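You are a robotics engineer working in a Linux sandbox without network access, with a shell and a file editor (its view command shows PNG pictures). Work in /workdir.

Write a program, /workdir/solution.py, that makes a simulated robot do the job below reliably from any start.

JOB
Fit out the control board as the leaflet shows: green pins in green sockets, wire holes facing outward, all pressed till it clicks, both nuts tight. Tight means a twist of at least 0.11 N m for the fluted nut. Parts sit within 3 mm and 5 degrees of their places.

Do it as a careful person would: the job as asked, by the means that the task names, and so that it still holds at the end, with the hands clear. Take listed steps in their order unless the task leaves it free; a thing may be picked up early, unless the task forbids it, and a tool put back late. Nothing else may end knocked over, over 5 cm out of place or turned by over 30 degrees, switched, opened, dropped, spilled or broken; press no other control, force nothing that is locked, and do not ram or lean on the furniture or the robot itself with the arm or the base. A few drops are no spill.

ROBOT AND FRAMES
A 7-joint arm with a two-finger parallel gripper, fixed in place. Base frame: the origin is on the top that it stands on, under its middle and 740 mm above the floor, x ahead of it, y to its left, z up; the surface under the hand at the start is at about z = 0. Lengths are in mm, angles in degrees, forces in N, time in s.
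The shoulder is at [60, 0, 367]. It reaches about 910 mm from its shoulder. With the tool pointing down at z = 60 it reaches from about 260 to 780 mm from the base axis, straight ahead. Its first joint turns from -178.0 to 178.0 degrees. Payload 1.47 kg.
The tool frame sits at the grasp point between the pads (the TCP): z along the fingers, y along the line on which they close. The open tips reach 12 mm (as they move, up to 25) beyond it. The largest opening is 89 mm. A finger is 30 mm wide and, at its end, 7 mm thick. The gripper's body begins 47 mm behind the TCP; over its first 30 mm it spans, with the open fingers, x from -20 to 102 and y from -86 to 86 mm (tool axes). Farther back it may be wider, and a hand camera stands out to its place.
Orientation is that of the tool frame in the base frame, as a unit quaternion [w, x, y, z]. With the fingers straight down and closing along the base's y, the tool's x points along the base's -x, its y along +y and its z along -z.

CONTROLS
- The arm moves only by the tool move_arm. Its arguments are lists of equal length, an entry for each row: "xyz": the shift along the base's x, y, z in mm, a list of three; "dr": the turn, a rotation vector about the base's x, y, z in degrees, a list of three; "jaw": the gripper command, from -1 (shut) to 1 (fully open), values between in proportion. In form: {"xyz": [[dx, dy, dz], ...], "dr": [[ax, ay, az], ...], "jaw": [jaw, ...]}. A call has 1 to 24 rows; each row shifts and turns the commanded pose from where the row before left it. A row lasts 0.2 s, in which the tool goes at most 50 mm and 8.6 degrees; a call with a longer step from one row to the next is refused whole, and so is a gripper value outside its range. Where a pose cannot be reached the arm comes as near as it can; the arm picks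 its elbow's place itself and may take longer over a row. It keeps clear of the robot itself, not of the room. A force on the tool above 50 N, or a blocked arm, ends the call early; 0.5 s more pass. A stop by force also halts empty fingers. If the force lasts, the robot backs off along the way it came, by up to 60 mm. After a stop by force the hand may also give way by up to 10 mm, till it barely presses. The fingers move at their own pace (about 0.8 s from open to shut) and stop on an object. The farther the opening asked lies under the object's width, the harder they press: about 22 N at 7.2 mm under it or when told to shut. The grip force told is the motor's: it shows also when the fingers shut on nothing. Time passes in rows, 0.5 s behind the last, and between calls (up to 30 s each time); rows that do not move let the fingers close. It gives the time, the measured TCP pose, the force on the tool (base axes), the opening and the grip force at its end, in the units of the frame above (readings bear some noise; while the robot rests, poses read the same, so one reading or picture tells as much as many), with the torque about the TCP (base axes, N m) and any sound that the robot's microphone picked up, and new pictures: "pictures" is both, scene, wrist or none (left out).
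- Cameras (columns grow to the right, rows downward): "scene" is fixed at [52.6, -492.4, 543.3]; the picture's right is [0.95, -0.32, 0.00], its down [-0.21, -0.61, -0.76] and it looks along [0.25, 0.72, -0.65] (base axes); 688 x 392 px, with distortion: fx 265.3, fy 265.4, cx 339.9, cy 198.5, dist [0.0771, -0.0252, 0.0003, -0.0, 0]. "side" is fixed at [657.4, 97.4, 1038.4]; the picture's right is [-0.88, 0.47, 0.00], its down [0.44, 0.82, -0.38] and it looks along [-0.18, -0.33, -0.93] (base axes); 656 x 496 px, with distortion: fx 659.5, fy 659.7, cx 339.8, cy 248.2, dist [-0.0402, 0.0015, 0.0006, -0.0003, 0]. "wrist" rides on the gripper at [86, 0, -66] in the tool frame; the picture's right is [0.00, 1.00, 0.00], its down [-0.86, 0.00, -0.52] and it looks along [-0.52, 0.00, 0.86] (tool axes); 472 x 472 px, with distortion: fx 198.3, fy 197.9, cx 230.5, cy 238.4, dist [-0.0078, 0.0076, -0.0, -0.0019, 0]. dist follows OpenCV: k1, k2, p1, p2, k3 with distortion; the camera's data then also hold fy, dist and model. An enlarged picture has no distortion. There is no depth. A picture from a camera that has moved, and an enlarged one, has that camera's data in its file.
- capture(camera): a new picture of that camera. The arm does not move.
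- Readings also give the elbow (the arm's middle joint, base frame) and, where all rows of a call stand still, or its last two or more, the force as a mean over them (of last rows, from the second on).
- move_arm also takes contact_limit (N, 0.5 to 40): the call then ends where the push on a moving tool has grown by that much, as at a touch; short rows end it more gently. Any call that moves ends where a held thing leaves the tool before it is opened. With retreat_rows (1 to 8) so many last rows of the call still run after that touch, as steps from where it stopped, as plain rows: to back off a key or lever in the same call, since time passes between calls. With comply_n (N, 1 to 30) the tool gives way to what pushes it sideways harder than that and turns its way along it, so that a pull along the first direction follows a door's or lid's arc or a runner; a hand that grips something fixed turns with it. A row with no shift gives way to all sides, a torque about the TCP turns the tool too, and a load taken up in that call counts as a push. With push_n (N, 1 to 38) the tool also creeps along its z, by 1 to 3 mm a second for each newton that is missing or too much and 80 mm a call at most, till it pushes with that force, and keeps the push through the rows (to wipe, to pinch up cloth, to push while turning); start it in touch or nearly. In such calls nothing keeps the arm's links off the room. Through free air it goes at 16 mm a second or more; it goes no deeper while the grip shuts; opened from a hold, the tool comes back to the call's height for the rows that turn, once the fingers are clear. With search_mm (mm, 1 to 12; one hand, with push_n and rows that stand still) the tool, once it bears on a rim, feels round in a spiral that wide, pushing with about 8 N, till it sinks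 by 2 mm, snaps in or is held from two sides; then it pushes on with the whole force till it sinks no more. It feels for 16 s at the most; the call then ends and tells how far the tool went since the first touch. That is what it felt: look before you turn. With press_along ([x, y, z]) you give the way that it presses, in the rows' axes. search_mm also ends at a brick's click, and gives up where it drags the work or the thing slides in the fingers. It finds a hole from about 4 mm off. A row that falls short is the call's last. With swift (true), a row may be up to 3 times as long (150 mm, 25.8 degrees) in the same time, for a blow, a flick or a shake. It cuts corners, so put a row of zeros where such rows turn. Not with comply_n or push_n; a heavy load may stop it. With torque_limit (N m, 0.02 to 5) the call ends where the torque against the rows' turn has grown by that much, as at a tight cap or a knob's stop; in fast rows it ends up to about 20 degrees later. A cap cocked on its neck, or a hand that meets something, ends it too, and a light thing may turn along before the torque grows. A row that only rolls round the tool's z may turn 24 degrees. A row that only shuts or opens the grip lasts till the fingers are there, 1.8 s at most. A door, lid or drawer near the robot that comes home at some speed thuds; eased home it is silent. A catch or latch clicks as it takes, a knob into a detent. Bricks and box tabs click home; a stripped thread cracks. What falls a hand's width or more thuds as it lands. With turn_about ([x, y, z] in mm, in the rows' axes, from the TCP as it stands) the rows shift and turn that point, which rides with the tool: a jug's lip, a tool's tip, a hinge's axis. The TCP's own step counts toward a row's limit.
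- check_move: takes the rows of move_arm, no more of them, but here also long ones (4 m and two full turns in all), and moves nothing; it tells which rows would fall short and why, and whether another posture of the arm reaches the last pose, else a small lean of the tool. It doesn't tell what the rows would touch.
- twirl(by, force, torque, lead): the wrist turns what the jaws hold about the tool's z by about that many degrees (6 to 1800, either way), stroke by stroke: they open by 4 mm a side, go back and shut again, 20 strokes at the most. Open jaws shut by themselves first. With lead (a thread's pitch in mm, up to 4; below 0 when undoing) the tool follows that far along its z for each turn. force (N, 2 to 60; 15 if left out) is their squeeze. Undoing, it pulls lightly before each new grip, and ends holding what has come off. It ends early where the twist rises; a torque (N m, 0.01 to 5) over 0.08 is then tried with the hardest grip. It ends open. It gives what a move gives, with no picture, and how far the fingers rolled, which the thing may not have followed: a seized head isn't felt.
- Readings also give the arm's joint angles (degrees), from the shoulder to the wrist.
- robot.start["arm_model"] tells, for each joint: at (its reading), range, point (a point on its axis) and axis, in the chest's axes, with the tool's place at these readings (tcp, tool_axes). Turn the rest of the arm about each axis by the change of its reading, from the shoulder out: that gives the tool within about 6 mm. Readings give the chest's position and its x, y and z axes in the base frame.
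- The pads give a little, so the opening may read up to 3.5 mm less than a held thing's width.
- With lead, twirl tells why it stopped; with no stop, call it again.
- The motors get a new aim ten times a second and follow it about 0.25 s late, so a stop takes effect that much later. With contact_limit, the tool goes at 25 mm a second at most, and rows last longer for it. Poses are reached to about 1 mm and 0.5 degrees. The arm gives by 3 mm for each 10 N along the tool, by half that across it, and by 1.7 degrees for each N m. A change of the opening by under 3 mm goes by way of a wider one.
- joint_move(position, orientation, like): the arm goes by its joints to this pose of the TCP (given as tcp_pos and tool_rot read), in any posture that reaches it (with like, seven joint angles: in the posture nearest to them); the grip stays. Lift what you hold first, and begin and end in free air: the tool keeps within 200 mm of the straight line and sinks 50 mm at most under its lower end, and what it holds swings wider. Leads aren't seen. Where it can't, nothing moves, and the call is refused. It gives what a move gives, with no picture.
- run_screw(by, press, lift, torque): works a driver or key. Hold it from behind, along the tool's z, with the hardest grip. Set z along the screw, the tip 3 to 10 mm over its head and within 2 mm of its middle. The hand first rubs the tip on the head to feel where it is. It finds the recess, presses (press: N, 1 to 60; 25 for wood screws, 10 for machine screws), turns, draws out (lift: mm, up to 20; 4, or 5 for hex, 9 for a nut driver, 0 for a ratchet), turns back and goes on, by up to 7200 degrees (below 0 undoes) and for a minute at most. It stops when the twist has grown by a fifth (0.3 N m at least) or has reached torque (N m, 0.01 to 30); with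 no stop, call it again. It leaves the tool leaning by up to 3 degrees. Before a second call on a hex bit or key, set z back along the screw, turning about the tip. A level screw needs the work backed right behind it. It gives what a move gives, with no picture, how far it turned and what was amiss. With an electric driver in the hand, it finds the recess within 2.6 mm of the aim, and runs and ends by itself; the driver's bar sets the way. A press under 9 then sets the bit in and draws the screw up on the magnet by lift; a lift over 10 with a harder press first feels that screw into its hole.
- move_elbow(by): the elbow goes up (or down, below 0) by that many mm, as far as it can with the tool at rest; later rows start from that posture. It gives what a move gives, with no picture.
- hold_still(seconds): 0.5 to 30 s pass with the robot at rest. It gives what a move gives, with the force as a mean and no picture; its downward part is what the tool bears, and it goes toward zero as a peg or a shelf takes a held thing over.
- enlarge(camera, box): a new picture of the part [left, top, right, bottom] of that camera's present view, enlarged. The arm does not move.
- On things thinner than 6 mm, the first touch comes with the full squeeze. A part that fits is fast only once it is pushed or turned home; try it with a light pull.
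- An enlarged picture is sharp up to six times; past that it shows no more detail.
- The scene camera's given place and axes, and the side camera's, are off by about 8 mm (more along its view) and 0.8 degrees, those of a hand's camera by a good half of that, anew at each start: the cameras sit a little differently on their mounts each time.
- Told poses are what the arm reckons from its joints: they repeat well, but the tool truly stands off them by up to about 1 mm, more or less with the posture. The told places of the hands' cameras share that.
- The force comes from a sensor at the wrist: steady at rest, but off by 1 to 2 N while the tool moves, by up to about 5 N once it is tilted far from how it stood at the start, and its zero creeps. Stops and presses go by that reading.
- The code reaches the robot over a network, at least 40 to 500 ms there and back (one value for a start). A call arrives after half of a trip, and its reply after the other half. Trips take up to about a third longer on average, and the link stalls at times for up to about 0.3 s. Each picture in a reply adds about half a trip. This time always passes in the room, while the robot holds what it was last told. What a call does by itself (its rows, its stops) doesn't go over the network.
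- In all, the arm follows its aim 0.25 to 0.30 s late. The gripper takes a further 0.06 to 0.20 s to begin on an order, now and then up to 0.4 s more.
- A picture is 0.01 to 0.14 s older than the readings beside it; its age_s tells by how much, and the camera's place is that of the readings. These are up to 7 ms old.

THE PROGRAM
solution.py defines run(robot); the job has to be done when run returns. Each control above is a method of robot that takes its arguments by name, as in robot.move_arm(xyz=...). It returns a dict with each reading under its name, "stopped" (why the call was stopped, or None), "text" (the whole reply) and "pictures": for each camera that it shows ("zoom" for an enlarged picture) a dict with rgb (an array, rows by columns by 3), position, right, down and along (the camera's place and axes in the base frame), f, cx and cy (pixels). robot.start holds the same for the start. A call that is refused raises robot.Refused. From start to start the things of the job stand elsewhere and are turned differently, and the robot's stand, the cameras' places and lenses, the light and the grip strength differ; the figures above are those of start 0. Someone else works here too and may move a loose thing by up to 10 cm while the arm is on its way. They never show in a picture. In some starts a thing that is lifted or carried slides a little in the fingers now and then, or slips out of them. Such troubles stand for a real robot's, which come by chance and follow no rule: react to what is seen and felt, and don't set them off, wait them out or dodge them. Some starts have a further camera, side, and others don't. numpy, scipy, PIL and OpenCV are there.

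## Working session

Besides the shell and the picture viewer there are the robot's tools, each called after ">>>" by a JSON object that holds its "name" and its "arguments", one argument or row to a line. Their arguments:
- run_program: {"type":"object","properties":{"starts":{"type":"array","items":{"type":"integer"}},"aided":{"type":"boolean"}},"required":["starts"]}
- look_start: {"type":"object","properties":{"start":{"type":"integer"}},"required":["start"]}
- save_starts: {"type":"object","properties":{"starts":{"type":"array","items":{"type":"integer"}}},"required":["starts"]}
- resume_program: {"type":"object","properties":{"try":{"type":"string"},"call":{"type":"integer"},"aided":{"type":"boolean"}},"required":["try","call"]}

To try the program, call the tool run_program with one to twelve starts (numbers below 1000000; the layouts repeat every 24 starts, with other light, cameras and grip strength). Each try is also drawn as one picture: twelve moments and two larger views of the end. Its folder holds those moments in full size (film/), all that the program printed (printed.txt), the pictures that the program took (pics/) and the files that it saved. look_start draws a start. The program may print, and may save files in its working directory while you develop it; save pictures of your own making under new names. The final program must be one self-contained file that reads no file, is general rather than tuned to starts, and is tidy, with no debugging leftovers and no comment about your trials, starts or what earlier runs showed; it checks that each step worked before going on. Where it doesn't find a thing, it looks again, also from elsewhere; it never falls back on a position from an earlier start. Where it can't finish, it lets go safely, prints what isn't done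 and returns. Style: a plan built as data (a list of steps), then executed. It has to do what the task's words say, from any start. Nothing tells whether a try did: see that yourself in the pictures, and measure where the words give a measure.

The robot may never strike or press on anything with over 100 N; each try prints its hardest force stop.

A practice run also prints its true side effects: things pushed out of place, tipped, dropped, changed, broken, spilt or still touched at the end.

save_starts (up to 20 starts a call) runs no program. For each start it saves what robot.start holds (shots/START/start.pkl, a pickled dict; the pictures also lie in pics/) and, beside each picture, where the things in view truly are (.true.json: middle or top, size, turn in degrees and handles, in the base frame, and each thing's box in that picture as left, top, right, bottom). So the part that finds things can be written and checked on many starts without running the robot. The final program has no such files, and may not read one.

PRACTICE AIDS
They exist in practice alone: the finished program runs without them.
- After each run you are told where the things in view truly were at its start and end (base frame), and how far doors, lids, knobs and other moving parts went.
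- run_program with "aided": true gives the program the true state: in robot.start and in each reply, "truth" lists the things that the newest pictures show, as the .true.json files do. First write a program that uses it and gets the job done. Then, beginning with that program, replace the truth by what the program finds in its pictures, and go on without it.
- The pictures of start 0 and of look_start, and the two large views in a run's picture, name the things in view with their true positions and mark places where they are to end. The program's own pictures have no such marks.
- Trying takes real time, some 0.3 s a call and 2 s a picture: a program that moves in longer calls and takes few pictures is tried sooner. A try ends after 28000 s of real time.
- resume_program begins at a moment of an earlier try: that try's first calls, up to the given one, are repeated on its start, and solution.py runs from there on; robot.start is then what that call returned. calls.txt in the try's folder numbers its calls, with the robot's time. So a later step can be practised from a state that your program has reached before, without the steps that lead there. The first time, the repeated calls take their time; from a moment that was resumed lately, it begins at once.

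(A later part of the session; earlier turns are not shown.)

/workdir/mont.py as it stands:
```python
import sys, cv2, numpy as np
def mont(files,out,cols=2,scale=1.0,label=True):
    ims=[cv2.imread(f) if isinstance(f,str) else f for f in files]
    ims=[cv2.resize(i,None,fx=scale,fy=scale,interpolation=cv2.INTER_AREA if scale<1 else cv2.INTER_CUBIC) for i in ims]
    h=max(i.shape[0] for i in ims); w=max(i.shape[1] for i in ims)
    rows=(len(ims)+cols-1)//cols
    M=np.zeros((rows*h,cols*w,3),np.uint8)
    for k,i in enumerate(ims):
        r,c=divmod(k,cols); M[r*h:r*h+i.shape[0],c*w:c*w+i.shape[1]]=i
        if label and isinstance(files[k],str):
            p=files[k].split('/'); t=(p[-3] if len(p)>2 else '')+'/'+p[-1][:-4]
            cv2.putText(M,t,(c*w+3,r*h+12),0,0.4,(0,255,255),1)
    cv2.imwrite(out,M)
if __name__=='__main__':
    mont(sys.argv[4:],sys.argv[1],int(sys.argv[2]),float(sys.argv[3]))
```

View /workdir/m.jpg

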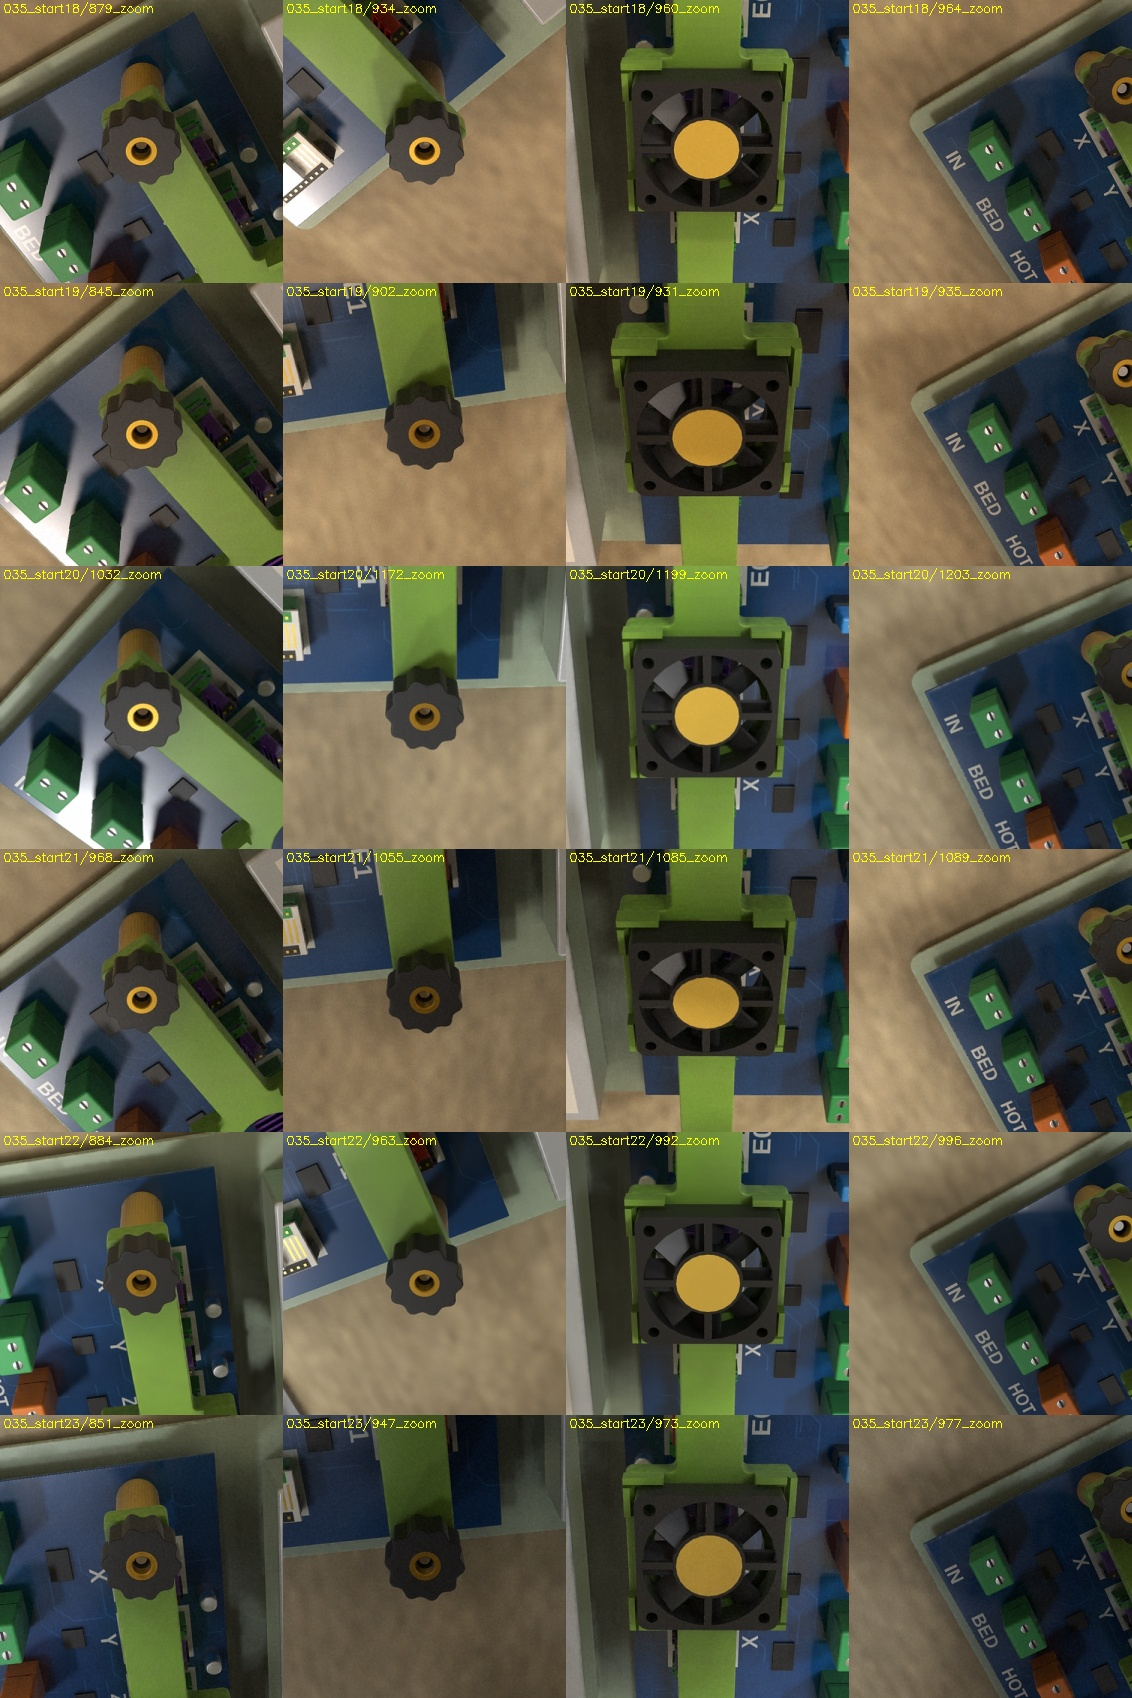

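>>> {"name": "run_program", "arguments": {
  "starts": [96,97,98,99,100,101,102,103,104,105,106,107]
}}

```text
start 96: the program ran to its end; ended at 2123 s after 1138 calls; force stops 0; side effects: none; picture: runs/036_start96/film.png
truly, at the start (base frame, mm): control board middle [455.0, -267.0, 31.0], turned 176.0 degrees; tall spacer middle [569.0, -123.0, 16.0], turned 70.0 degrees; tall spacer middle [766.0, -412.0, 16.0], turned -148.0 degrees; fan bracket middle [285.0, -295.0, 7.0], turned -92.0 degrees; axis driver middle [648.0, -263.0, 11.0], turned 144.0 degrees; axis driver middle [646.0, -83.0, 11.0], turned 150.0 degrees; axis driver middle [710.0, -171.0, 11.0], turned 11.0 degrees; extruder driver middle [649.0, -199.0, 11.0], turned -46.0 degrees; extruder driver middle [329.0, -57.0, 11.0], turned -19.0 degrees; radio module middle [593.0, -348.0, 7.0], turned 104.0 degrees; terminal block middle [112.0, -177.0, 12.0], turned -62.0 degrees; terminal block middle [482.0, -72.0, 12.0], turned 101.0 degrees; terminal block middle [292.0, -45.0, 12.0], turned -133.0 degrees; flat fuse middle [217.0, -253.0, 3.0], turned -57.0 degrees; flat fuse middle [410.0, -84.0, 3.0], turned -171.0 degrees; fluted nut middle [126.0, -321.0, 6.0], turned -53.0 degrees
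truly, at the end (base frame, mm): control board middle [454.0, -266.0, 31.0], turned 176.0 degrees; tall spacer middle [534.0, -262.0, 32.0], turned 176.0 degrees; tall spacer middle [374.0, -251.0, 32.0], turned -150.0 degrees; fan bracket middle [455.0, -256.0, 54.0], turned -4.0 degrees; axis driver middle [481.0, -258.0, 29.0], turned 176.0 degrees; axis driver middle [508.0, -260.0, 29.0], turned 176.0 degrees; axis driver middle [454.0, -257.0, 29.0], turned 176.0 degrees; extruder driver middle [427.0, -255.0, 29.0], turned 176.0 degrees; extruder driver middle [400.0, -253.0, 29.0], turned 176.0 degrees; radio module middle [388.0, -201.0, 25.0], turned 176.0 degrees; terminal block middle [502.0, -209.0, 28.0], turned 176.0 degrees; terminal block middle [532.0, -211.0, 28.0], turned 176.0 degrees; terminal block middle [472.0, -207.0, 28.0], turned 176.0 degrees; flat fuse middle [442.0, -205.0, 28.0], turned -4.0 degrees; flat fuse middle [418.0, -203.0, 28.0], turned -4.0 degrees; fluted nut middle [374.0, -251.0, 61.0], turned -71.0 degrees
terminal block in BED: the arm did not get there: stopped in row 1: the held thing left the tool; the commanded pose is now the measured one
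terminal block in BED: the arm did not get there: the held thing left the tool; the commanded pose is now the measured one
first spacer: the spacer is not where it was expected
The board is fitted out.

start 97: the program ran to its end; ended at 1705 s after 928 calls; force stops 0; side effects: none; picture: runs/036_start97/film.png
truly, at the start (base frame, mm): control board middle [497.0, -333.0, 31.0], turned 177.0 degrees; tall spacer middle [660.0, -336.0, 16.0], turned 76.0 degrees; tall spacer middle [612.0, -101.0, 16.0], turned -170.0 degrees; fan bracket middle [337.0, -342.0, 7.0], turned -93.0 degrees; axis driver middle [647.0, -267.0, 11.0], turned 148.0 degrees; axis driver middle [741.0, -359.0, 11.0], turned -122.0 degrees; axis driver middle [637.0, -186.0, 11.0], turned 101.0 degrees; extruder driver middle [699.0, -156.0, 11.0], turned 7.0 degrees; extruder driver middle [658.0, -47.0, 11.0], turned -164.0 degrees; radio module middle [724.0, -287.0, 7.0], turned -161.0 degrees; terminal block middle [207.0, -251.0, 12.0], turned -122.0 degrees; terminal block middle [393.0, -160.0, 12.0], turned 118.0 degrees; terminal block middle [588.0, -147.0, 12.0], turned 119.0 degrees; flat fuse middle [363.0, -21.0, 3.0], turned -20.0 degrees; flat fuse middle [544.0, -172.0, 3.0], turned -106.0 degrees; fluted nut middle [156.0, -205.0, 6.0], turned 75.0 degrees
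truly, at the end (base frame, mm): control board middle [497.0, -333.0, 31.0], turned 178.0 degrees; tall spacer middle [418.0, -319.0, 32.0], turned 100.0 degrees; tall spacer middle [578.0, -327.0, 32.0], turned -173.0 degrees; fan bracket middle [498.0, -323.0, 54.0], turned -2.0 degrees; axis driver middle [525.0, -324.0, 29.0], turned 178.0 degrees; axis driver middle [498.0, -323.0, 29.0], turned 178.0 degrees; axis driver middle [552.0, -325.0, 29.0], turned 177.0 degrees; extruder driver middle [444.0, -321.0, 29.0], turned 178.0 degrees; extruder driver middle [471.0, -322.0, 29.0], turned 178.0 degrees; radio module middle [430.0, -269.0, 25.0], turned 178.0 degrees; terminal block middle [544.0, -274.0, 28.0], turned 177.0 degrees; terminal block middle [574.0, -275.0, 28.0], turned 178.0 degrees; terminal block middle [514.0, -273.0, 28.0], turned 178.0 degrees; flat fuse middle [484.0, -272.0, 28.0], turned -3.0 degrees; flat fuse middle [460.0, -271.0, 28.0], turned -2.0 degrees; fluted nut middle [418.0, -320.0, 61.0], turned 43.0 degrees
The board is fitted out.

start 98: the program ran to its end; ended at 2198 s after 1124 calls; force stops 0; side effects: none; picture: runs/036_start98/film.png
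truly, at the start (base frame, mm): control board middle [278.0, 411.0, 31.0], turned -83.0 degrees; tall spacer middle [341.0, 698.0, 16.0], turned -126.0 degrees; tall spacer middle [343.0, 631.0, 16.0], turned 167.0 degrees; fan bracket middle [345.0, 235.0, 7.0], turned -2.0 degrees; axis driver middle [320.0, 753.0, 11.0], turned -112.0 degrees; axis driver middle [76.0, 521.0, 11.0], turned -86.0 degrees; axis driver middle [403.0, 553.0, 11.0], turned -44.0 degrees; extruder driver middle [315.0, 586.0, 11.0], turned 72.0 degrees; extruder driver middle [138.0, 585.0, 11.0], turned 111.0 degrees; radio module middle [190.0, 747.0, 7.0], turned 136.0 degrees; terminal block middle [292.0, 102.0, 12.0], turned -44.0 degrees; terminal block middle [64.0, 220.0, 12.0], turned -89.0 degrees; terminal block middle [272.0, 183.0, 12.0], turned 70.0 degrees; flat fuse middle [140.0, 503.0, 3.0], turned -97.0 degrees; flat fuse middle [102.0, 282.0, 3.0], turned 163.0 degrees; fluted nut middle [377.0, 67.0, 6.0], turned -72.0 degrees
truly, at the end (base frame, mm): control board middle [276.0, 409.0, 31.0], turned -82.0 degrees; tall spacer middle [278.0, 328.0, 32.0], turned -115.0 degrees; tall spacer middle [256.0, 487.0, 32.0], turned -159.0 degrees; fan bracket middle [267.0, 407.0, 54.0], turned 97.0 degrees; axis driver middle [267.0, 407.0, 29.0], turned -82.0 degrees; axis driver middle [259.0, 461.0, 29.0], turned -82.0 degrees; axis driver middle [263.0, 434.0, 29.0], turned -83.0 degrees; extruder driver middle [274.0, 354.0, 29.0], turned -82.0 degrees; extruder driver middle [270.0, 381.0, 29.0], turned -82.0 degrees; radio module middle [226.0, 331.0, 26.0], turned -82.0 degrees; terminal block middle [210.0, 444.0, 28.0], turned -83.0 degrees; terminal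 block middle [206.0, 474.0, 28.0], turned -82.0 degrees; terminal block middle [214.0, 415.0, 28.0], turned -82.0 degrees; flat fuse middle [218.0, 385.0, 28.0], turned 97.0 degrees; flat fuse middle [222.0, 361.0, 28.0], turned 97.0 degrees; fluted nut middle [277.0, 328.0, 61.0], turned -72.0 degrees
driver in Z: the part found no way in
terminal block in BED: the hand was stopped: stopped in row 15: the force on the tool changed by as much as was asked; the commanded pose now lies on the row's line, as far along as the tool got
terminal block in BED: a fitted part has come loose
terminal block in IN: the green terminal block is not where it was expected
terminal block in BED: the arm did not get there: the held thing left the tool; the commanded pose is now the measured one
The board is fitted out.

start 99: the program ran to its end; ended at 1672 s after 979 calls; force stops 0; side effects: none; picture: runs/036_start99/film.png
truly, at the start (base frame, mm): control board middle [450.0, -263.0, 31.0], turned 180.0 degrees; tall spacer middle [745.0, -56.0, 16.0], turned -43.0 degrees; tall spacer middle [662.0, -25.0, 16.0], turned 107.0 degrees; fan bracket middle [285.0, -295.0, 7.0], turned -92.0 degrees; axis driver middle [389.0, -68.0, 11.0], turned -94.0 degrees; axis driver middle [577.0, -180.0, 11.0], turned -178.0 degrees; axis driver middle [577.0, -63.0, 11.0], turned 75.0 degrees; extruder driver middle [651.0, -303.0, 11.0], turned 71.0 degrees; extruder driver middle [496.0, -76.0, 11.0], turned 54.0 degrees; radio module middle [547.0, 41.0, 7.0], turned 166.0 degrees; terminal block middle [330.0, -310.0, 12.0], turned -88.0 degrees; terminal block middle [216.0, -327.0, 12.0], turned -118.0 degrees; terminal block middle [334.0, -49.0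, 12.0], turned -90.0 degrees; flat fuse middle [289.0, -141.0, 5.0], turned -88.0 degrees; flat fuse middle [138.0, -333.0, 3.0], turned 139.0 degrees; fluted nut middle [266.0, -104.0, 6.0], turned 131.0 degrees
truly, at the end (base frame, mm): control board middle [449.0, -262.0, 31.0], turned -180.0 degrees; tall spacer middle [369.0, -253.0, 32.0], turned -35.0 degrees; tall spacer middle [530.0, -252.0, 32.0], turned 112.0 degrees; fan bracket middle [450.0, -252.0, 54.0], turned 0.0 degrees; axis driver middle [449.0, -252.0, 29.0], turned -180.0 degrees; axis driver middle [476.0, -252.0, 29.0], turned -180.0 degrees; axis driver middle [503.0, -252.0, 29.0], turned -179.0 degrees; extruder driver middle [395.0, -253.0, 29.0], turned -179.0 degrees; extruder driver middle [422.0, -253.0, 29.0], turned -180.0 degrees; radio module middle [379.0, -202.0, 25.0], turned 180.0 degrees; terminal block middle [523.0, -201.0, 28.0], turned -180.0 degrees; terminal block middle [493.0, -201.0, 28.0], turned -179.0 degrees; terminal block middle [463.0, -201.0, 28.0], turned -180.0 degrees; flat fuse middle [433.0, -202.0, 28.0], turned 1.0 degrees; flat fuse middle [409.0, -202.0, 28.0], turned 1.0 degrees; fluted nut middle [369.0, -253.0, 61.0], turned 67.0 degrees
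driver in X: the axis driver is not where it was expected
The board is fitted out.

start 100: the program ran to its end; ended at 1454 s after 902 calls; force stops 0; side effects: none; picture: runs/036_start100/film.png
truly, at the start (base frame, mm): control board middle [450.0, -263.0, 31.0], turned 180.0 degrees; tall spacer middle [522.0, -92.0, 16.0], turned 18.0 degrees; tall spacer middle [661.0, -312.0, 16.0], turned -108.0 degrees; fan bracket middle [303.0, -291.0, 7.0], turned -89.0 degrees; axis driver middle [542.0, -138.0, 11.0], turned 53.0 degrees; axis driver middle [619.0, -255.0, 11.0], turned 81.0 degrees; axis driver middle [461.0, -384.0, 11.0], turned 25.0 degrees; extruder driver middle [689.0, -181.0, 11.0], turned -78.0 degrees; extruder driver middle [624.0, -364.0, 11.0], turned -35.0 degrees; radio module middle [760.0, -198.0, 7.0], turned 105.0 degrees; terminal block middle [415.0, -112.0, 12.0], turned 104.0 degrees; terminal block middle [569.0, -101.0, 12.0], turned -28.0 degrees; terminal block middle [248.0, -103.0, 12.0], turned -6.0 degrees; flat fuse middle [478.0, -91.0, 3.0], turned -108.0 degrees; flat fuse middle [347.0, -112.0, 3.0], turned 67.0 degrees; fluted nut middle [217.0, -260.0, 6.0], turned -113.0 degrees
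truly, at the end (base frame, mm): control board middle [449.0, -263.0, 31.0], turned -180.0 degrees; tall spacer middle [529.0, -253.0, 32.0], turned 27.0 degrees; tall spacer middle [369.0, -253.0, 32.0], turned -72.0 degrees; fan bracket middle [449.0, -253.0, 54.0], turned 1.0 degrees; axis driver middle [503.0, -253.0, 29.0], turned -179.0 degrees; axis driver middle [449.0, -253.0, 29.0], turned -179.0 degrees; axis driver middle [476.0, -253.0, 29.0], turned -179.0 degrees; extruder driver middle [422.0, -253.0, 29.0], turned -179.0 degrees; extruder driver middle [395.0, -253.0, 29.0], turned 180.0 degrees; radio module middle [378.0, -203.0, 25.0], turned -180.0 degrees; terminal block middle [492.0, -202.0, 28.0], turned -180.0 degrees; terminal block middle [522.0, -201.0, 28.0], turned -180.0 degrees; terminal block middle [462.0, -202.0, 28.0], turned -180.0 degrees; flat fuse middle [432.0, -202.0, 28.0], turned 0.0 degrees; flat fuse middle [408.0, -203.0, 28.0], turned 0.0 degrees; fluted nut middle [529.0, -252.0, 61.0], turned -128.0 degrees
The board is fitted out.

start 101: the program ran to its end; ended at 1859 s after 896 calls; force stops 0; side effects: none; picture: runs/036_start101/film.png
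truly, at the start (base frame, mm): control board middle [461.0, -259.0, 31.0], turned 179.0 degrees; tall spacer middle [671.0, -25.0, 16.0], turned -158.0 degrees; tall spacer middle [639.0, -364.0, 16.0], turned 37.0 degrees; fan bracket middle [285.0, -295.0, 7.0], turned -92.0 degrees; axis driver middle [646.0, -317.0, 11.0], turned 75.0 degrees; axis driver middle [552.0, -53.0, 11.0], turned 141.0 degrees; axis driver middle [675.0, -198.0, 11.0], turned 42.0 degrees; extruder driver middle [742.0, -64.0, 11.0], turned 129.0 degrees; extruder driver middle [599.0, -330.0, 11.0], turned 135.0 degrees; radio module middle [499.0, -120.0, 7.0], turned -88.0 degrees; terminal block middle [376.0, -97.0, 12.0], turned -110.0 degrees; terminal block middle [566.0, -143.0, 12.0], turned 131.0 degrees; terminal block middle [425.0, -121.0, 12.0], turned 20.0 degrees; flat fuse middle [239.0, -57.0, 3.0], turned 100.0 degrees; flat fuse middle [332.0, -213.0, 3.0], turned 26.0 degrees; fluted nut middle [448.0, -40.0, 6.0], turned 87.0 degrees
truly, at the end (base frame, mm): control board middle [460.0, -259.0, 31.0], turned 179.0 degrees; tall spacer middle [541.0, -250.0, 32.0], turned -150.0 degrees; tall spacer middle [381.0, -248.0, 32.0], turned 45.0 degrees; fan bracket middle [460.0, -249.0, 54.0], turned 0.0 degrees; axis driver middle [461.0, -249.0, 29.0], turned 180.0 degrees; axis driver middle [515.0, -249.0, 29.0], turned 179.0 degrees; axis driver middle [488.0, -249.0, 29.0], turned 179.0 degrees; extruder driver middle [407.0, -248.0, 29.0], turned 179.0 degrees; extruder driver middle [434.0, -249.0, 29.0], turned 179.0 degrees; radio module middle [391.0, -197.0, 25.0], turned 179.0 degrees; terminal block middle [505.0, -198.0, 28.0], turned 179.0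 degrees; terminal block middle [535.0, -199.0, 28.0], turned 180.0 degrees; terminal block middle [475.0, -198.0, 28.0], turned 180.0 degrees; flat fuse middle [445.0, -198.0, 28.0], turned -1.0 degrees; flat fuse middle [421.0, -198.0, 28.0], turned -1.0 degrees; fluted nut middle [541.0, -250.0, 61.0], turned 47.0 degrees
The board is fitted out.

start 102: the program ran to its end; ended at 1823 s after 1078 calls; force stops 0; side effects: none; picture: runs/036_start102/film.png
truly, at the start (base frame, mm): control board middle [494.0, -307.0, 31.0], turned 178.0 degrees; tall spacer middle [715.0, -316.0, 16.0], turned 85.0 degrees; tall spacer middle [841.0, -284.0, 16.0], turned -43.0 degrees; fan bracket middle [344.0, -349.0, 7.0], turned -87.0 degrees; axis driver middle [644.0, -187.0, 11.0], turned 174.0 degrees; axis driver middle [766.0, -186.0, 11.0], turned 138.0 degrees; axis driver middle [813.0, -225.0, 11.0], turned 41.0 degrees; extruder driver middle [465.0, -177.0, 11.0], turned -6.0 degrees; extruder driver middle [415.0, -431.0, 11.0], turned -18.0 degrees; radio module middle [592.0, -172.0, 7.0], turned -44.0 degrees; terminal block middle [448.0, -109.0, 12.0], turned -145.0 degrees; terminal block middle [198.0, -263.0, 12.0], turned 97.0 degrees; terminal block middle [283.0, -247.0, 12.0], turned -172.0 degrees; flat fuse middle [215.0, -355.0, 3.0], turned -150.0 degrees; flat fuse middle [435.0, -62.0, 3.0], turned 100.0 degrees; fluted nut middle [294.0, -62.0, 6.0], turned -141.0 degrees
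truly, at the end (base frame, mm): control board middle [493.0, -306.0, 31.0], turned 179.0 degrees; tall spacer middle [573.0, -298.0, 32.0], turned 115.0 degrees; tall spacer middle [413.0, -294.0, 32.0], turned -39.0 degrees; fan bracket middle [493.0, -296.0, 54.0], turned -2.0 degrees; axis driver middle [547.0, -297.0, 29.0], turned 179.0 degrees; axis driver middle [520.0, -296.0, 29.0], turned 178.0 degrees; axis driver middle [493.0, -296.0, 29.0], turned 179.0 degrees; extruder driver middle [439.0, -294.0, 29.0], turned 179.0 degrees; extruder driver middle [466.0, -295.0, 29.0], turned 179.0 degrees; radio module middle [424.0, -243.0, 25.0], turned 179.0 degrees; terminal block middle [568.0, -247.0, 28.0], turned 179.0 degrees; terminal block middle [538.0, -246.0, 28.0], turned 179.0 degrees; terminal block middle [508.0, -245.0, 28.0], turned 178.0 degrees; flat fuse middle [478.0, -245.0, 28.0], turned -1.0 degrees; flat fuse middle [454.0, -244.0, 28.0], turned -1.0 degrees; fluted nut middle [413.0, -294.0, 61.0], turned 139.0 degrees
driver in Y: the part found no way in
driver in Y: the hand was stopped: stopped in row 2: the force on the tool changed by as much as was asked; the commanded pose now lies on the row's line, as far along as the tool got
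driver in Y: the hand was stopped before the part was down
driver in Y: the hand was stopped before the part was down
driver in E0: the fingers did not close on the extruder driver as planned
driver in E0: the extruder driver is not where it was expected
The board is fitted out.

start 103: the program ran to its end; ended at 1880 s after 1195 calls; force stops 0; side effects: none; picture: runs/036_start103/film.png
truly, at the start (base frame, mm): control board middle [436.0, -273.0, 31.0], turned -180.0 degrees; tall spacer middle [579.0, -349.0, 16.0], turned -8.0 degrees; tall spacer middle [425.0, -55.0, 16.0], turned -5.0 degrees; fan bracket middle [285.0, -295.0, 7.0], turned -92.0 degrees; axis driver middle [785.0, -280.0, 11.0], turned 22.0 degrees; axis driver middle [749.0, -443.0, 11.0], turned 107.0 degrees; axis driver middle [651.0, -20.0, 11.0], turned 139.0 degrees; extruder driver middle [576.0, -295.0, 11.0], turned 52.0 degrees; extruder driver middle [649.0, -155.0, 11.0], turned 70.0 degrees; radio module middle [677.0, -93.0, 7.0], turned 150.0 degrees; terminal block middle [375.0, -128.0, 12.0], turned 26.0 degrees; terminal block middle [195.0, -308.0, 12.0], turned 177.0 degrees; terminal block middle [111.0, -277.0, 12.0], turned -161.0 degrees; flat fuse middle [579.0, -135.0, 3.0], turned 106.0 degrees; flat fuse middle [292.0, -87.0, 3.0], turned -45.0 degrees; fluted nut middle [375.0, -64.0, 6.0], turned -121.0 degrees
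truly, at the end (base frame, mm): control board middle [435.0, -272.0, 31.0], turned -179.0 degrees; tall spacer middle [515.0, -261.0, 32.0], turned 24.0 degrees; tall spacer middle [355.0, -263.0, 32.0], turned -2.0 degrees; fan bracket middle [434.0, -262.0, 54.0], turned 1.0 degrees; axis driver middle [462.0, -261.0, 29.0], turned -179.0 degrees; axis driver middle [435.0, -262.0, 29.0], turned -179.0 degrees; axis driver middle [489.0, -261.0, 29.0], turned -179.0 degrees; extruder driver middle [408.0, -262.0, 29.0], turned -179.0 degrees; extruder driver middle [381.0, -263.0, 29.0], turned -179.0 degrees; radio module middle [364.0, -212.0, 25.0], turned -179.0 degrees; terminal block middle [508.0, -210.0, 28.0], turned -179.0 degrees; terminal block middle [478.0, -210.0, 28.0], turned -179.0 degrees; terminal block middle [448.0, -211.0, 28.0], turned -179.0 degrees; flat fuse middle [418.0, -211.0, 28.0], turned -179.0 degrees; flat fuse middle [394.0, -212.0, 28.0], turned -179.0 degrees; fluted nut middle [515.0, -261.0, 61.0], turned -166.0 degrees
driver in Z: the hand was stopped: stopped in row 12: the held thing left the tool; the commanded pose is now the measured one
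fuse in 15A: the arm did not get there: the held thing left the tool; the commanded pose is now the measured one
fuse in 10A: the arm did not get there: the held thing left the tool; the commanded pose is now the measured one
fuse in 10A: the arm did not get there: the held thing left the tool; the commanded pose is now the measured one
The board is fitted out.

start 104: the program ran to its end; ended at 1598 s after 918 calls; force stops 0; side effects: none; picture: runs/036_start104/film.png
truly, at the start (base frame, mm): control board middle [513.0, -300.0, 31.0], turned 174.0 degrees; tall spacer middle [744.0, -369.0, 16.0], turned -163.0 degrees; tall spacer middle [830.0, -212.0, 16.0], turned 87.0 degrees; fan bracket middle [353.0, -327.0, 7.0], turned -92.0 degrees; axis driver middle [697.0, -230.0, 11.0], turned -52.0 degrees; axis driver middle [522.0, -72.0, 11.0], turned 119.0 degrees; axis driver middle [672.0, -363.0, 11.0], turned -159.0 degrees; extruder driver middle [480.0, -147.0, 11.0], turned -173.0 degrees; extruder driver middle [592.0, -141.0, 11.0], turned -85.0 degrees; radio module middle [688.0, -189.0, 7.0], turned -93.0 degrees; terminal block middle [417.0, -431.0, 12.0], turned 132.0 degrees; terminal block middle [216.0, -269.0, 12.0], turned -128.0 degrees; terminal block middle [169.0, -279.0, 12.0], turned -125.0 degrees; flat fuse middle [468.0, -80.0, 3.0], turned -1.0 degrees; flat fuse middle [345.0, -150.0, 3.0], turned 22.0 degrees; fluted nut middle [207.0, -326.0, 6.0], turned -38.0 degrees
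truly, at the end (base frame, mm): control board middle [512.0, -300.0, 31.0], turned 174.0 degrees; tall spacer middle [593.0, -298.0, 32.0], turned 11.0 degrees; tall spacer middle [433.0, -282.0, 32.0], turned 61.0 degrees; fan bracket middle [513.0, -290.0, 54.0], turned -5.0 degrees; axis driver middle [540.0, -292.0, 29.0], turned 175.0 degrees; axis driver middle [567.0, -295.0, 29.0], turned 175.0 degrees; axis driver middle [513.0, -290.0, 29.0], turned 175.0 degrees; extruder driver middle [459.0, -285.0, 29.0], turned 175.0 degrees; extruder driver middle [486.0, -287.0, 29.0], turned 174.0 degrees; radio module middle [448.0, -233.0, 25.0], turned 175.0 degrees; terminal block middle [592.0, -246.0, 28.0], turned 174.0 degrees; terminal block middle [562.0, -243.0, 28.0], turned 174.0 degrees; terminal block middle [532.0, -240.0, 28.0], turned 175.0 degrees; flat fuse middle [502.0, -238.0, 28.0], turned -6.0 degrees; flat fuse middle [478.0, -236.0, 28.0], turned -6.0 degrees; fluted nut middle [593.0, -297.0, 61.0], turned -57.0 degrees
The board is fitted out.

start 105: the program ran to its end; ended at 1794 s after 911 calls; force stops 0; side effects: none; picture: runs/036_start105/film.png
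truly, at the start (base frame, mm): control board middle [530.0, -293.0, 31.0], turned -175.0 degrees; tall spacer middle [779.0, -229.0, 16.0], turned -27.0 degrees; tall spacer middle [838.0, -204.0, 16.0], turned 121.0 degrees; fan bracket middle [380.0, -291.0, 7.0], turned -90.0 degrees; axis driver middle [453.0, -119.0, 11.0], turned -113.0 degrees; axis driver middle [684.0, -220.0, 11.0], turned -137.0 degrees; axis driver middle [596.0, 0.0, 11.0], turned -92.0 degrees; extruder driver middle [655.0, -78.0, 11.0], turned 147.0 degrees; extruder driver middle [680.0, -322.0, 11.0], turned -49.0 degrees; radio module middle [652.0, -157.0, 7.0], turned 125.0 degrees; terminal block middle [283.0, -263.0, 12.0], turned 93.0 degrees; terminal block middle [560.0, -38.0, 12.0], turned -161.0 degrees; terminal block middle [263.0, -209.0, 12.0], turned 93.0 degrees; flat fuse middle [437.0, -34.0, 3.0], turned 63.0 degrees; flat fuse middle [511.0, -77.0, 3.0], turned -147.0 degrees; fluted nut middle [443.0, -161.0, 6.0], turned -36.0 degrees
truly, at the end (base frame, mm): control board middle [530.0, -293.0, 31.0], turned -175.0 degrees; tall spacer middle [608.0, -276.0, 32.0], turned -54.0 degrees; tall spacer middle [449.0, -290.0, 32.0], turned 105.0 degrees; fan bracket middle [529.0, -283.0, 54.0], turned 5.0 degrees; axis driver middle [556.0, -281.0, 29.0], turned -175.0 degrees; axis driver middle [529.0, -283.0, 29.0], turned -175.0 degrees; axis driver middle [583.0, -278.0, 29.0], turned -175.0 degrees; extruder driver middle [502.0, -286.0, 29.0], turned -175.0 degrees; extruder driver middle [475.0, -288.0, 29.0], turned -175.0 degrees; radio module middle [454.0, -239.0, 25.0], turned -175.0 degrees; terminal block middle [568.0, -228.0, 28.0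], turned -175.0 degrees; terminal block middle [598.0, -226.0, 28.0], turned -175.0 degrees; terminal block middle [538.0, -231.0, 28.0], turned -175.0 degrees; flat fuse middle [508.0, -234.0, 28.0], turned -175.0 degrees; flat fuse middle [484.0, -236.0, 28.0], turned 5.0 degrees; fluted nut middle [608.0, -276.0, 61.0], turned -57.0 degrees
fuse in 15A: the arm did not get there: the held thing left the tool; the commanded pose is now the measured one
The board is fitted out.

start 106: the program ran to its end; ended at 1674 s after 981 calls; force stops 0; side effects: none; picture: runs/036_start106/film.png
truly, at the start (base frame, mm): control board middle [426.0, -285.0, 31.0], turned 173.0 degrees; tall spacer middle [372.0, -111.0, 16.0], turned -4.0 degrees; tall spacer middle [629.0, -353.0, 16.0], turned 21.0 degrees; fan bracket middle [251.0, -296.0, 7.0], turned -87.0 degrees; axis driver middle [738.0, -279.0, 11.0], turned 24.0 degrees; axis driver middle [405.0, -33.0, 11.0], turned 56.0 degrees; axis driver middle [585.0, -317.0, 11.0], turned -107.0 degrees; extruder driver middle [720.0, -212.0, 11.0], turned -123.0 degrees; extruder driver middle [237.0, -86.0, 11.0], turned -154.0 degrees; radio module middle [583.0, -131.0, 7.0], turned 1.0 degrees; terminal block middle [332.0, -150.0, 12.0], turned 147.0 degrees; terminal block middle [570.0, -226.0, 12.0], turned 104.0 degrees; terminal block middle [340.0, -112.0, 12.0], turned 11.0 degrees; flat fuse middle [166.0, -258.0, 3.0], turned 60.0 degrees; flat fuse middle [187.0, -59.0, 3.0], turned 138.0 degrees; fluted nut middle [538.0, -108.0, 6.0], turned -145.0 degrees
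truly, at the end (base frame, mm): control board middle [425.0, -284.0, 31.0], turned 173.0 degrees; tall spacer middle [347.0, -264.0, 32.0], turned 19.0 degrees; tall spacer middle [506.0, -284.0, 32.0], turned 52.0 degrees; fan bracket middle [426.0, -274.0, 54.0], turned -7.0 degrees; axis driver middle [426.0, -274.0, 29.0], turned 173.0 degrees; axis driver middle [453.0, -277.0, 29.0], turned 173.0 degrees; axis driver middle [480.0, -281.0, 29.0], turned 172.0 degrees; extruder driver middle [399.0, -270.0, 29.0], turned 173.0 degrees; extruder driver middle [372.0, -267.0, 29.0], turned 173.0 degrees; radio module middle [363.0, -215.0, 26.0], turned 173.0 degrees; terminal block middle [476.0, -229.0, 28.0], turned 173.0 degrees; terminal block middle [506.0, -232.0, 28.0], turned 173.0 degrees; terminal block middle [446.0, -225.0, 28.0], turned 173.0 degrees; flat fuse middle [416.0, -221.0, 28.0], turned -8.0 degrees; flat fuse middle [393.0, -219.0, 28.0], turned -7.0 degrees; fluted nut middle [505.0, -284.0, 61.0], turned 144.0 degrees
driver in Z: the part found no way in
The board is fitted out.

start 107: the program ran to its end; ended at 1698 s after 1007 calls; force stops 0; side effects: none; picture: runs/036_start107/film.png
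truly, at the start (base frame, mm): control board middle [524.0, -280.0, 31.0], turned -96.0 degrees; tall spacer middle [399.0, -336.0, 16.0], turned 45.0 degrees; tall spacer middle [804.0, -250.0, 16.0], turned 15.0 degrees; fan bracket middle [342.0, -282.0, 7.0], turned -90.0 degrees; axis driver middle [612.0, -140.0, 11.0], turned 5.0 degrees; axis driver middle [861.0, -177.0, 11.0], turned 73.0 degrees; axis driver middle [504.0, -41.0, 11.0], turned -29.0 degrees; extruder driver middle [653.0, -357.0, 11.0], turned -13.0 degrees; extruder driver middle [493.0, -121.0, 11.0], turned 109.0 degrees; radio module middle [685.0, -67.0, 7.0], turned -102.0 degrees; terminal block middle [423.0, -121.0, 12.0], turned -161.0 degrees; terminal block middle [283.0, -2.0, 12.0], turned 1.0 degrees; terminal block middle [393.0, -211.0, 12.0], turned 142.0 degrees; flat fuse middle [363.0, -93.0, 3.0], turned 109.0 degrees; flat fuse middle [169.0, -220.0, 3.0], turned -40.0 degrees; fluted nut middle [277.0, -211.0, 6.0], turned -101.0 degrees
truly, at the end (base frame, mm): control board middle [524.0, -279.0, 31.0], turned -96.0 degrees; tall spacer middle [522.0, -199.0, 32.0], turned 78.0 degrees; tall spacer middle [506.0, -358.0, 32.0], turned 55.0 degrees; fan bracket middle [514.0, -278.0, 54.0], turned -96.0 degrees; axis driver middle [516.0, -251.0, 29.0], turned -97.0 degrees; axis driver middle [514.0, -278.0, 29.0], turned -96.0 degrees; axis driver middle [519.0, -224.0, 29.0], turned -96.0 degrees; extruder driver middle [508.0, -332.0, 29.0], turned -96.0 degrees; extruder driver middle [511.0, -305.0, 29.0], turned -95.0 degrees; radio module middle [456.0, -342.0, 25.0], turned -96.0 degrees; terminal block middle [471.0, -199.0, 28.0], turned -96.0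 degrees; terminal block middle [467.0, -229.0, 28.0], turned -96.0 degrees; terminal block middle [464.0, -259.0, 28.0], turned -96.0 degrees; flat fuse middle [462.0, -289.0, 28.0], turned -96.0 degrees; flat fuse middle [459.0, -313.0, 28.0], turned -96.0 degrees; fluted nut middle [505.0, -358.0, 61.0], turned -157.0 degrees
first nut: the arm did not get there: the held thing left the tool; the commanded pose is now the measured one
fan: the arm did not get there: the held thing left the tool; the commanded pose is now the measured one
fan: the fan is not where it was expected
The board is fitted out.
```

```bash
cd /workdir && cat > t_end.py <<'EOF'
import sys,glob,re,cv2,numpy as np
from mont import mont
files=[]
for run in sys.argv[1:]:
    calls=[l.split() for l in open(f'runs/{run}/calls.txt')]
    z=sorted(glob.glob(f'runs/{run}/pics/*_zoom.png'),key=lambda f:int(re.findall(r'(\d+)_zoom',f)[0]))
    en=[k for k,c in enumerate(calls) if c[-1]=='enlarge']
    tw=[k for k,c in enumerate(calls) if c[-1]=='twirl']
    last=[t for t,u in zip(tw,tw[1:]+[1e9]) if u-t>25]
    pick=[]
    for t in last[-2:]:
        j=next(i for i,k in enumerate(en) if k>t); pick.append(z[j+1])
    print(run,len(z),len(en),tw)
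    files+=pick+[z[-16],z[-5]]
mont(files,'m.jpg',8,0.48)
EOF
python3 t_end.py $(cd runs; ls -d 036_start9* 036_start1*)
```

```text
036_start100 303 303 [765, 775, 816, 830]
036_start101 301 301 [763, 774, 814, 827]
036_start102 336 336 [920, 932, 995, 1007]
036_start103 375 375 [1006, 1018, 1112, 1124]
036_start104 299 299 [754, 764, 804, 815]
036_start105 298 298 [783, 795, 836, 846]
036_start106 335 335 [824, 835, 900, 912]
036_start107 337 337 [794, 804, 849, 861]
036_start96 354 354 [964, 974, 1018, 1031]
036_start97 314 314 [775, 785, 849, 859]
036_start98 358 358 [984, 995, 1036, 1050]
036_start99 326 326 [818, 829, 893, 906]
```

View /workdir/m.jpg

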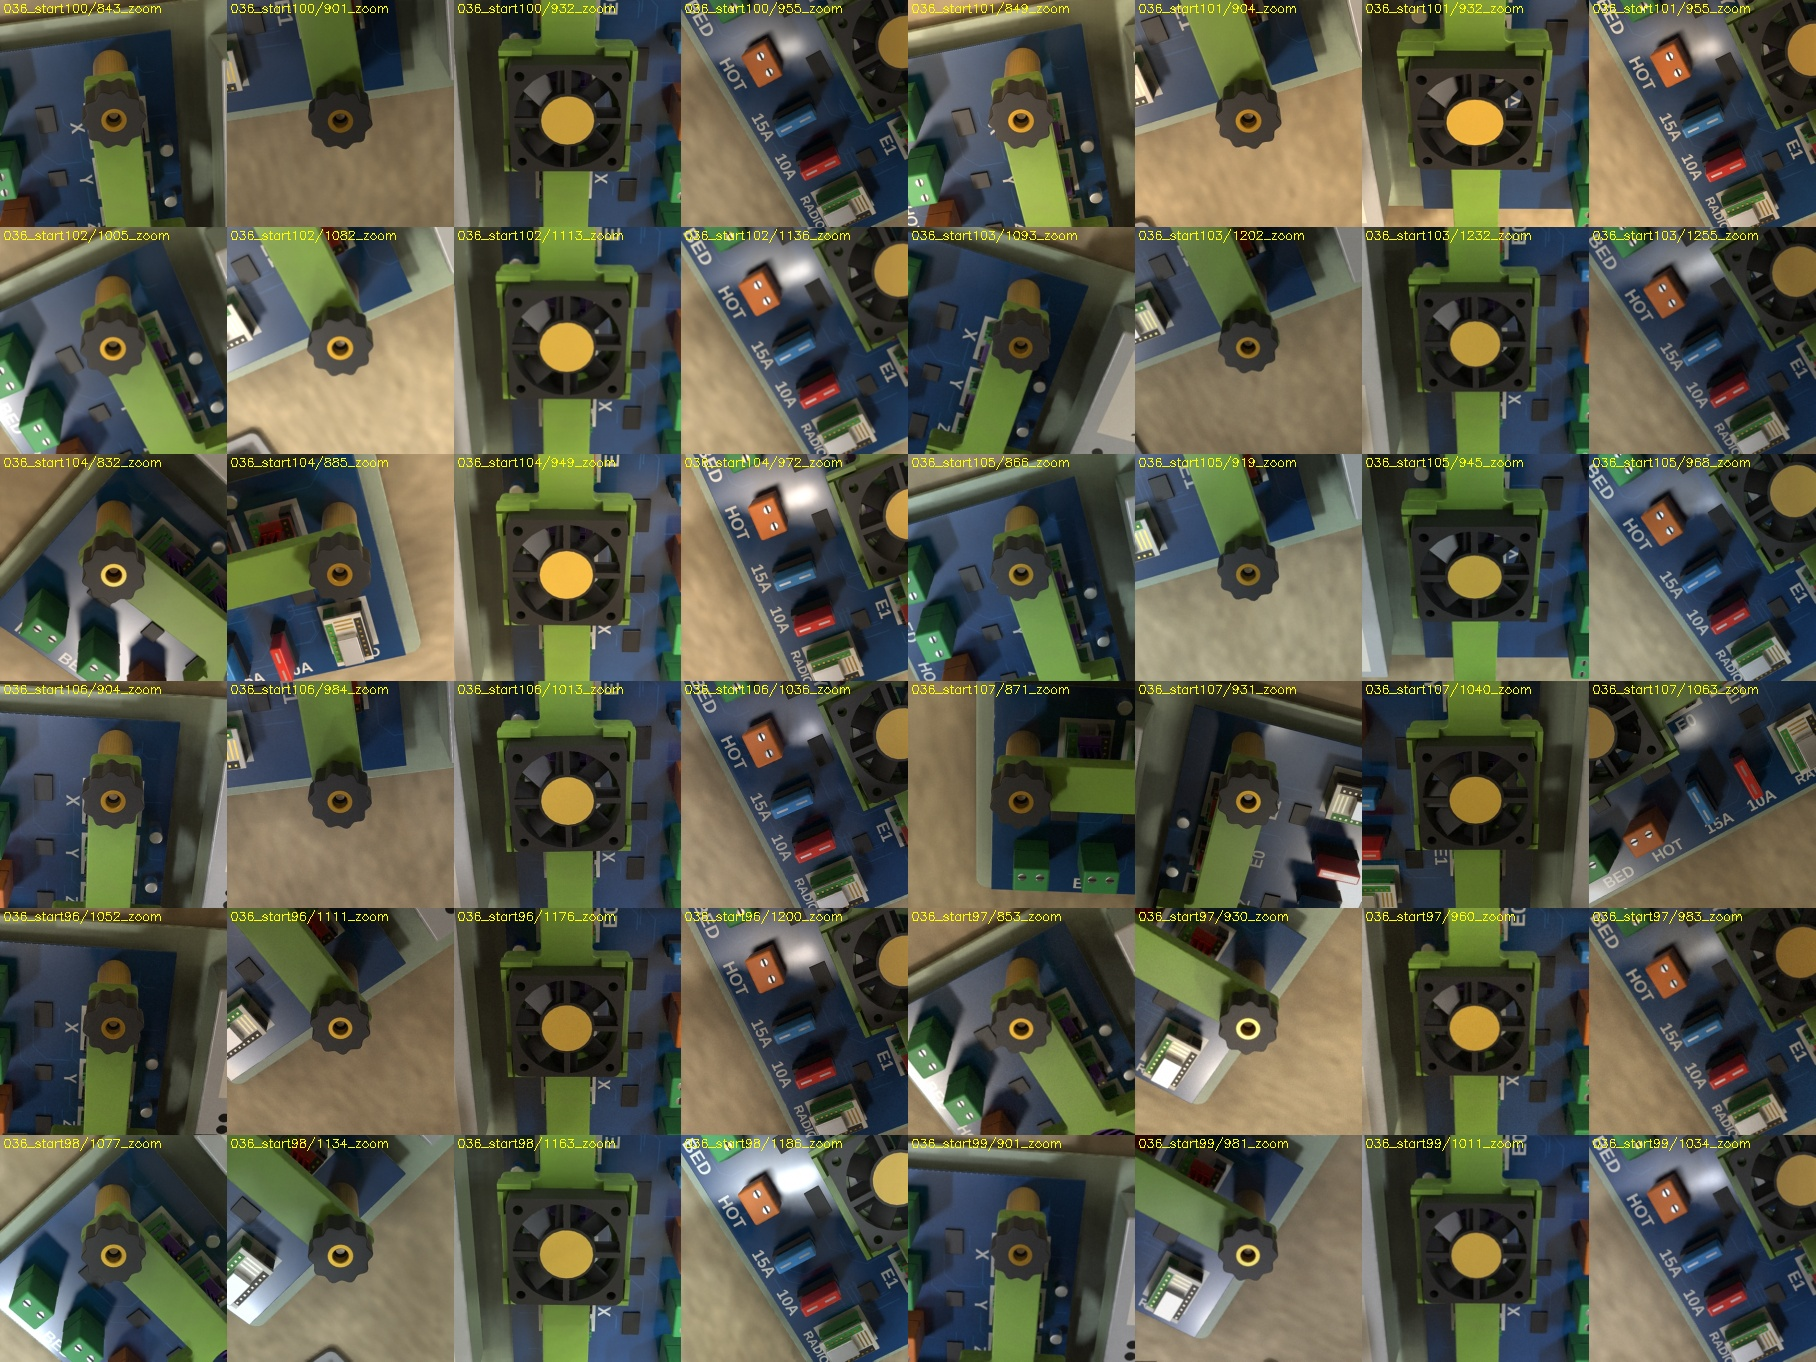

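```bash
cd /workdir; cmp solution.py data/solution_v73.py && echo same
```

```text
same
```

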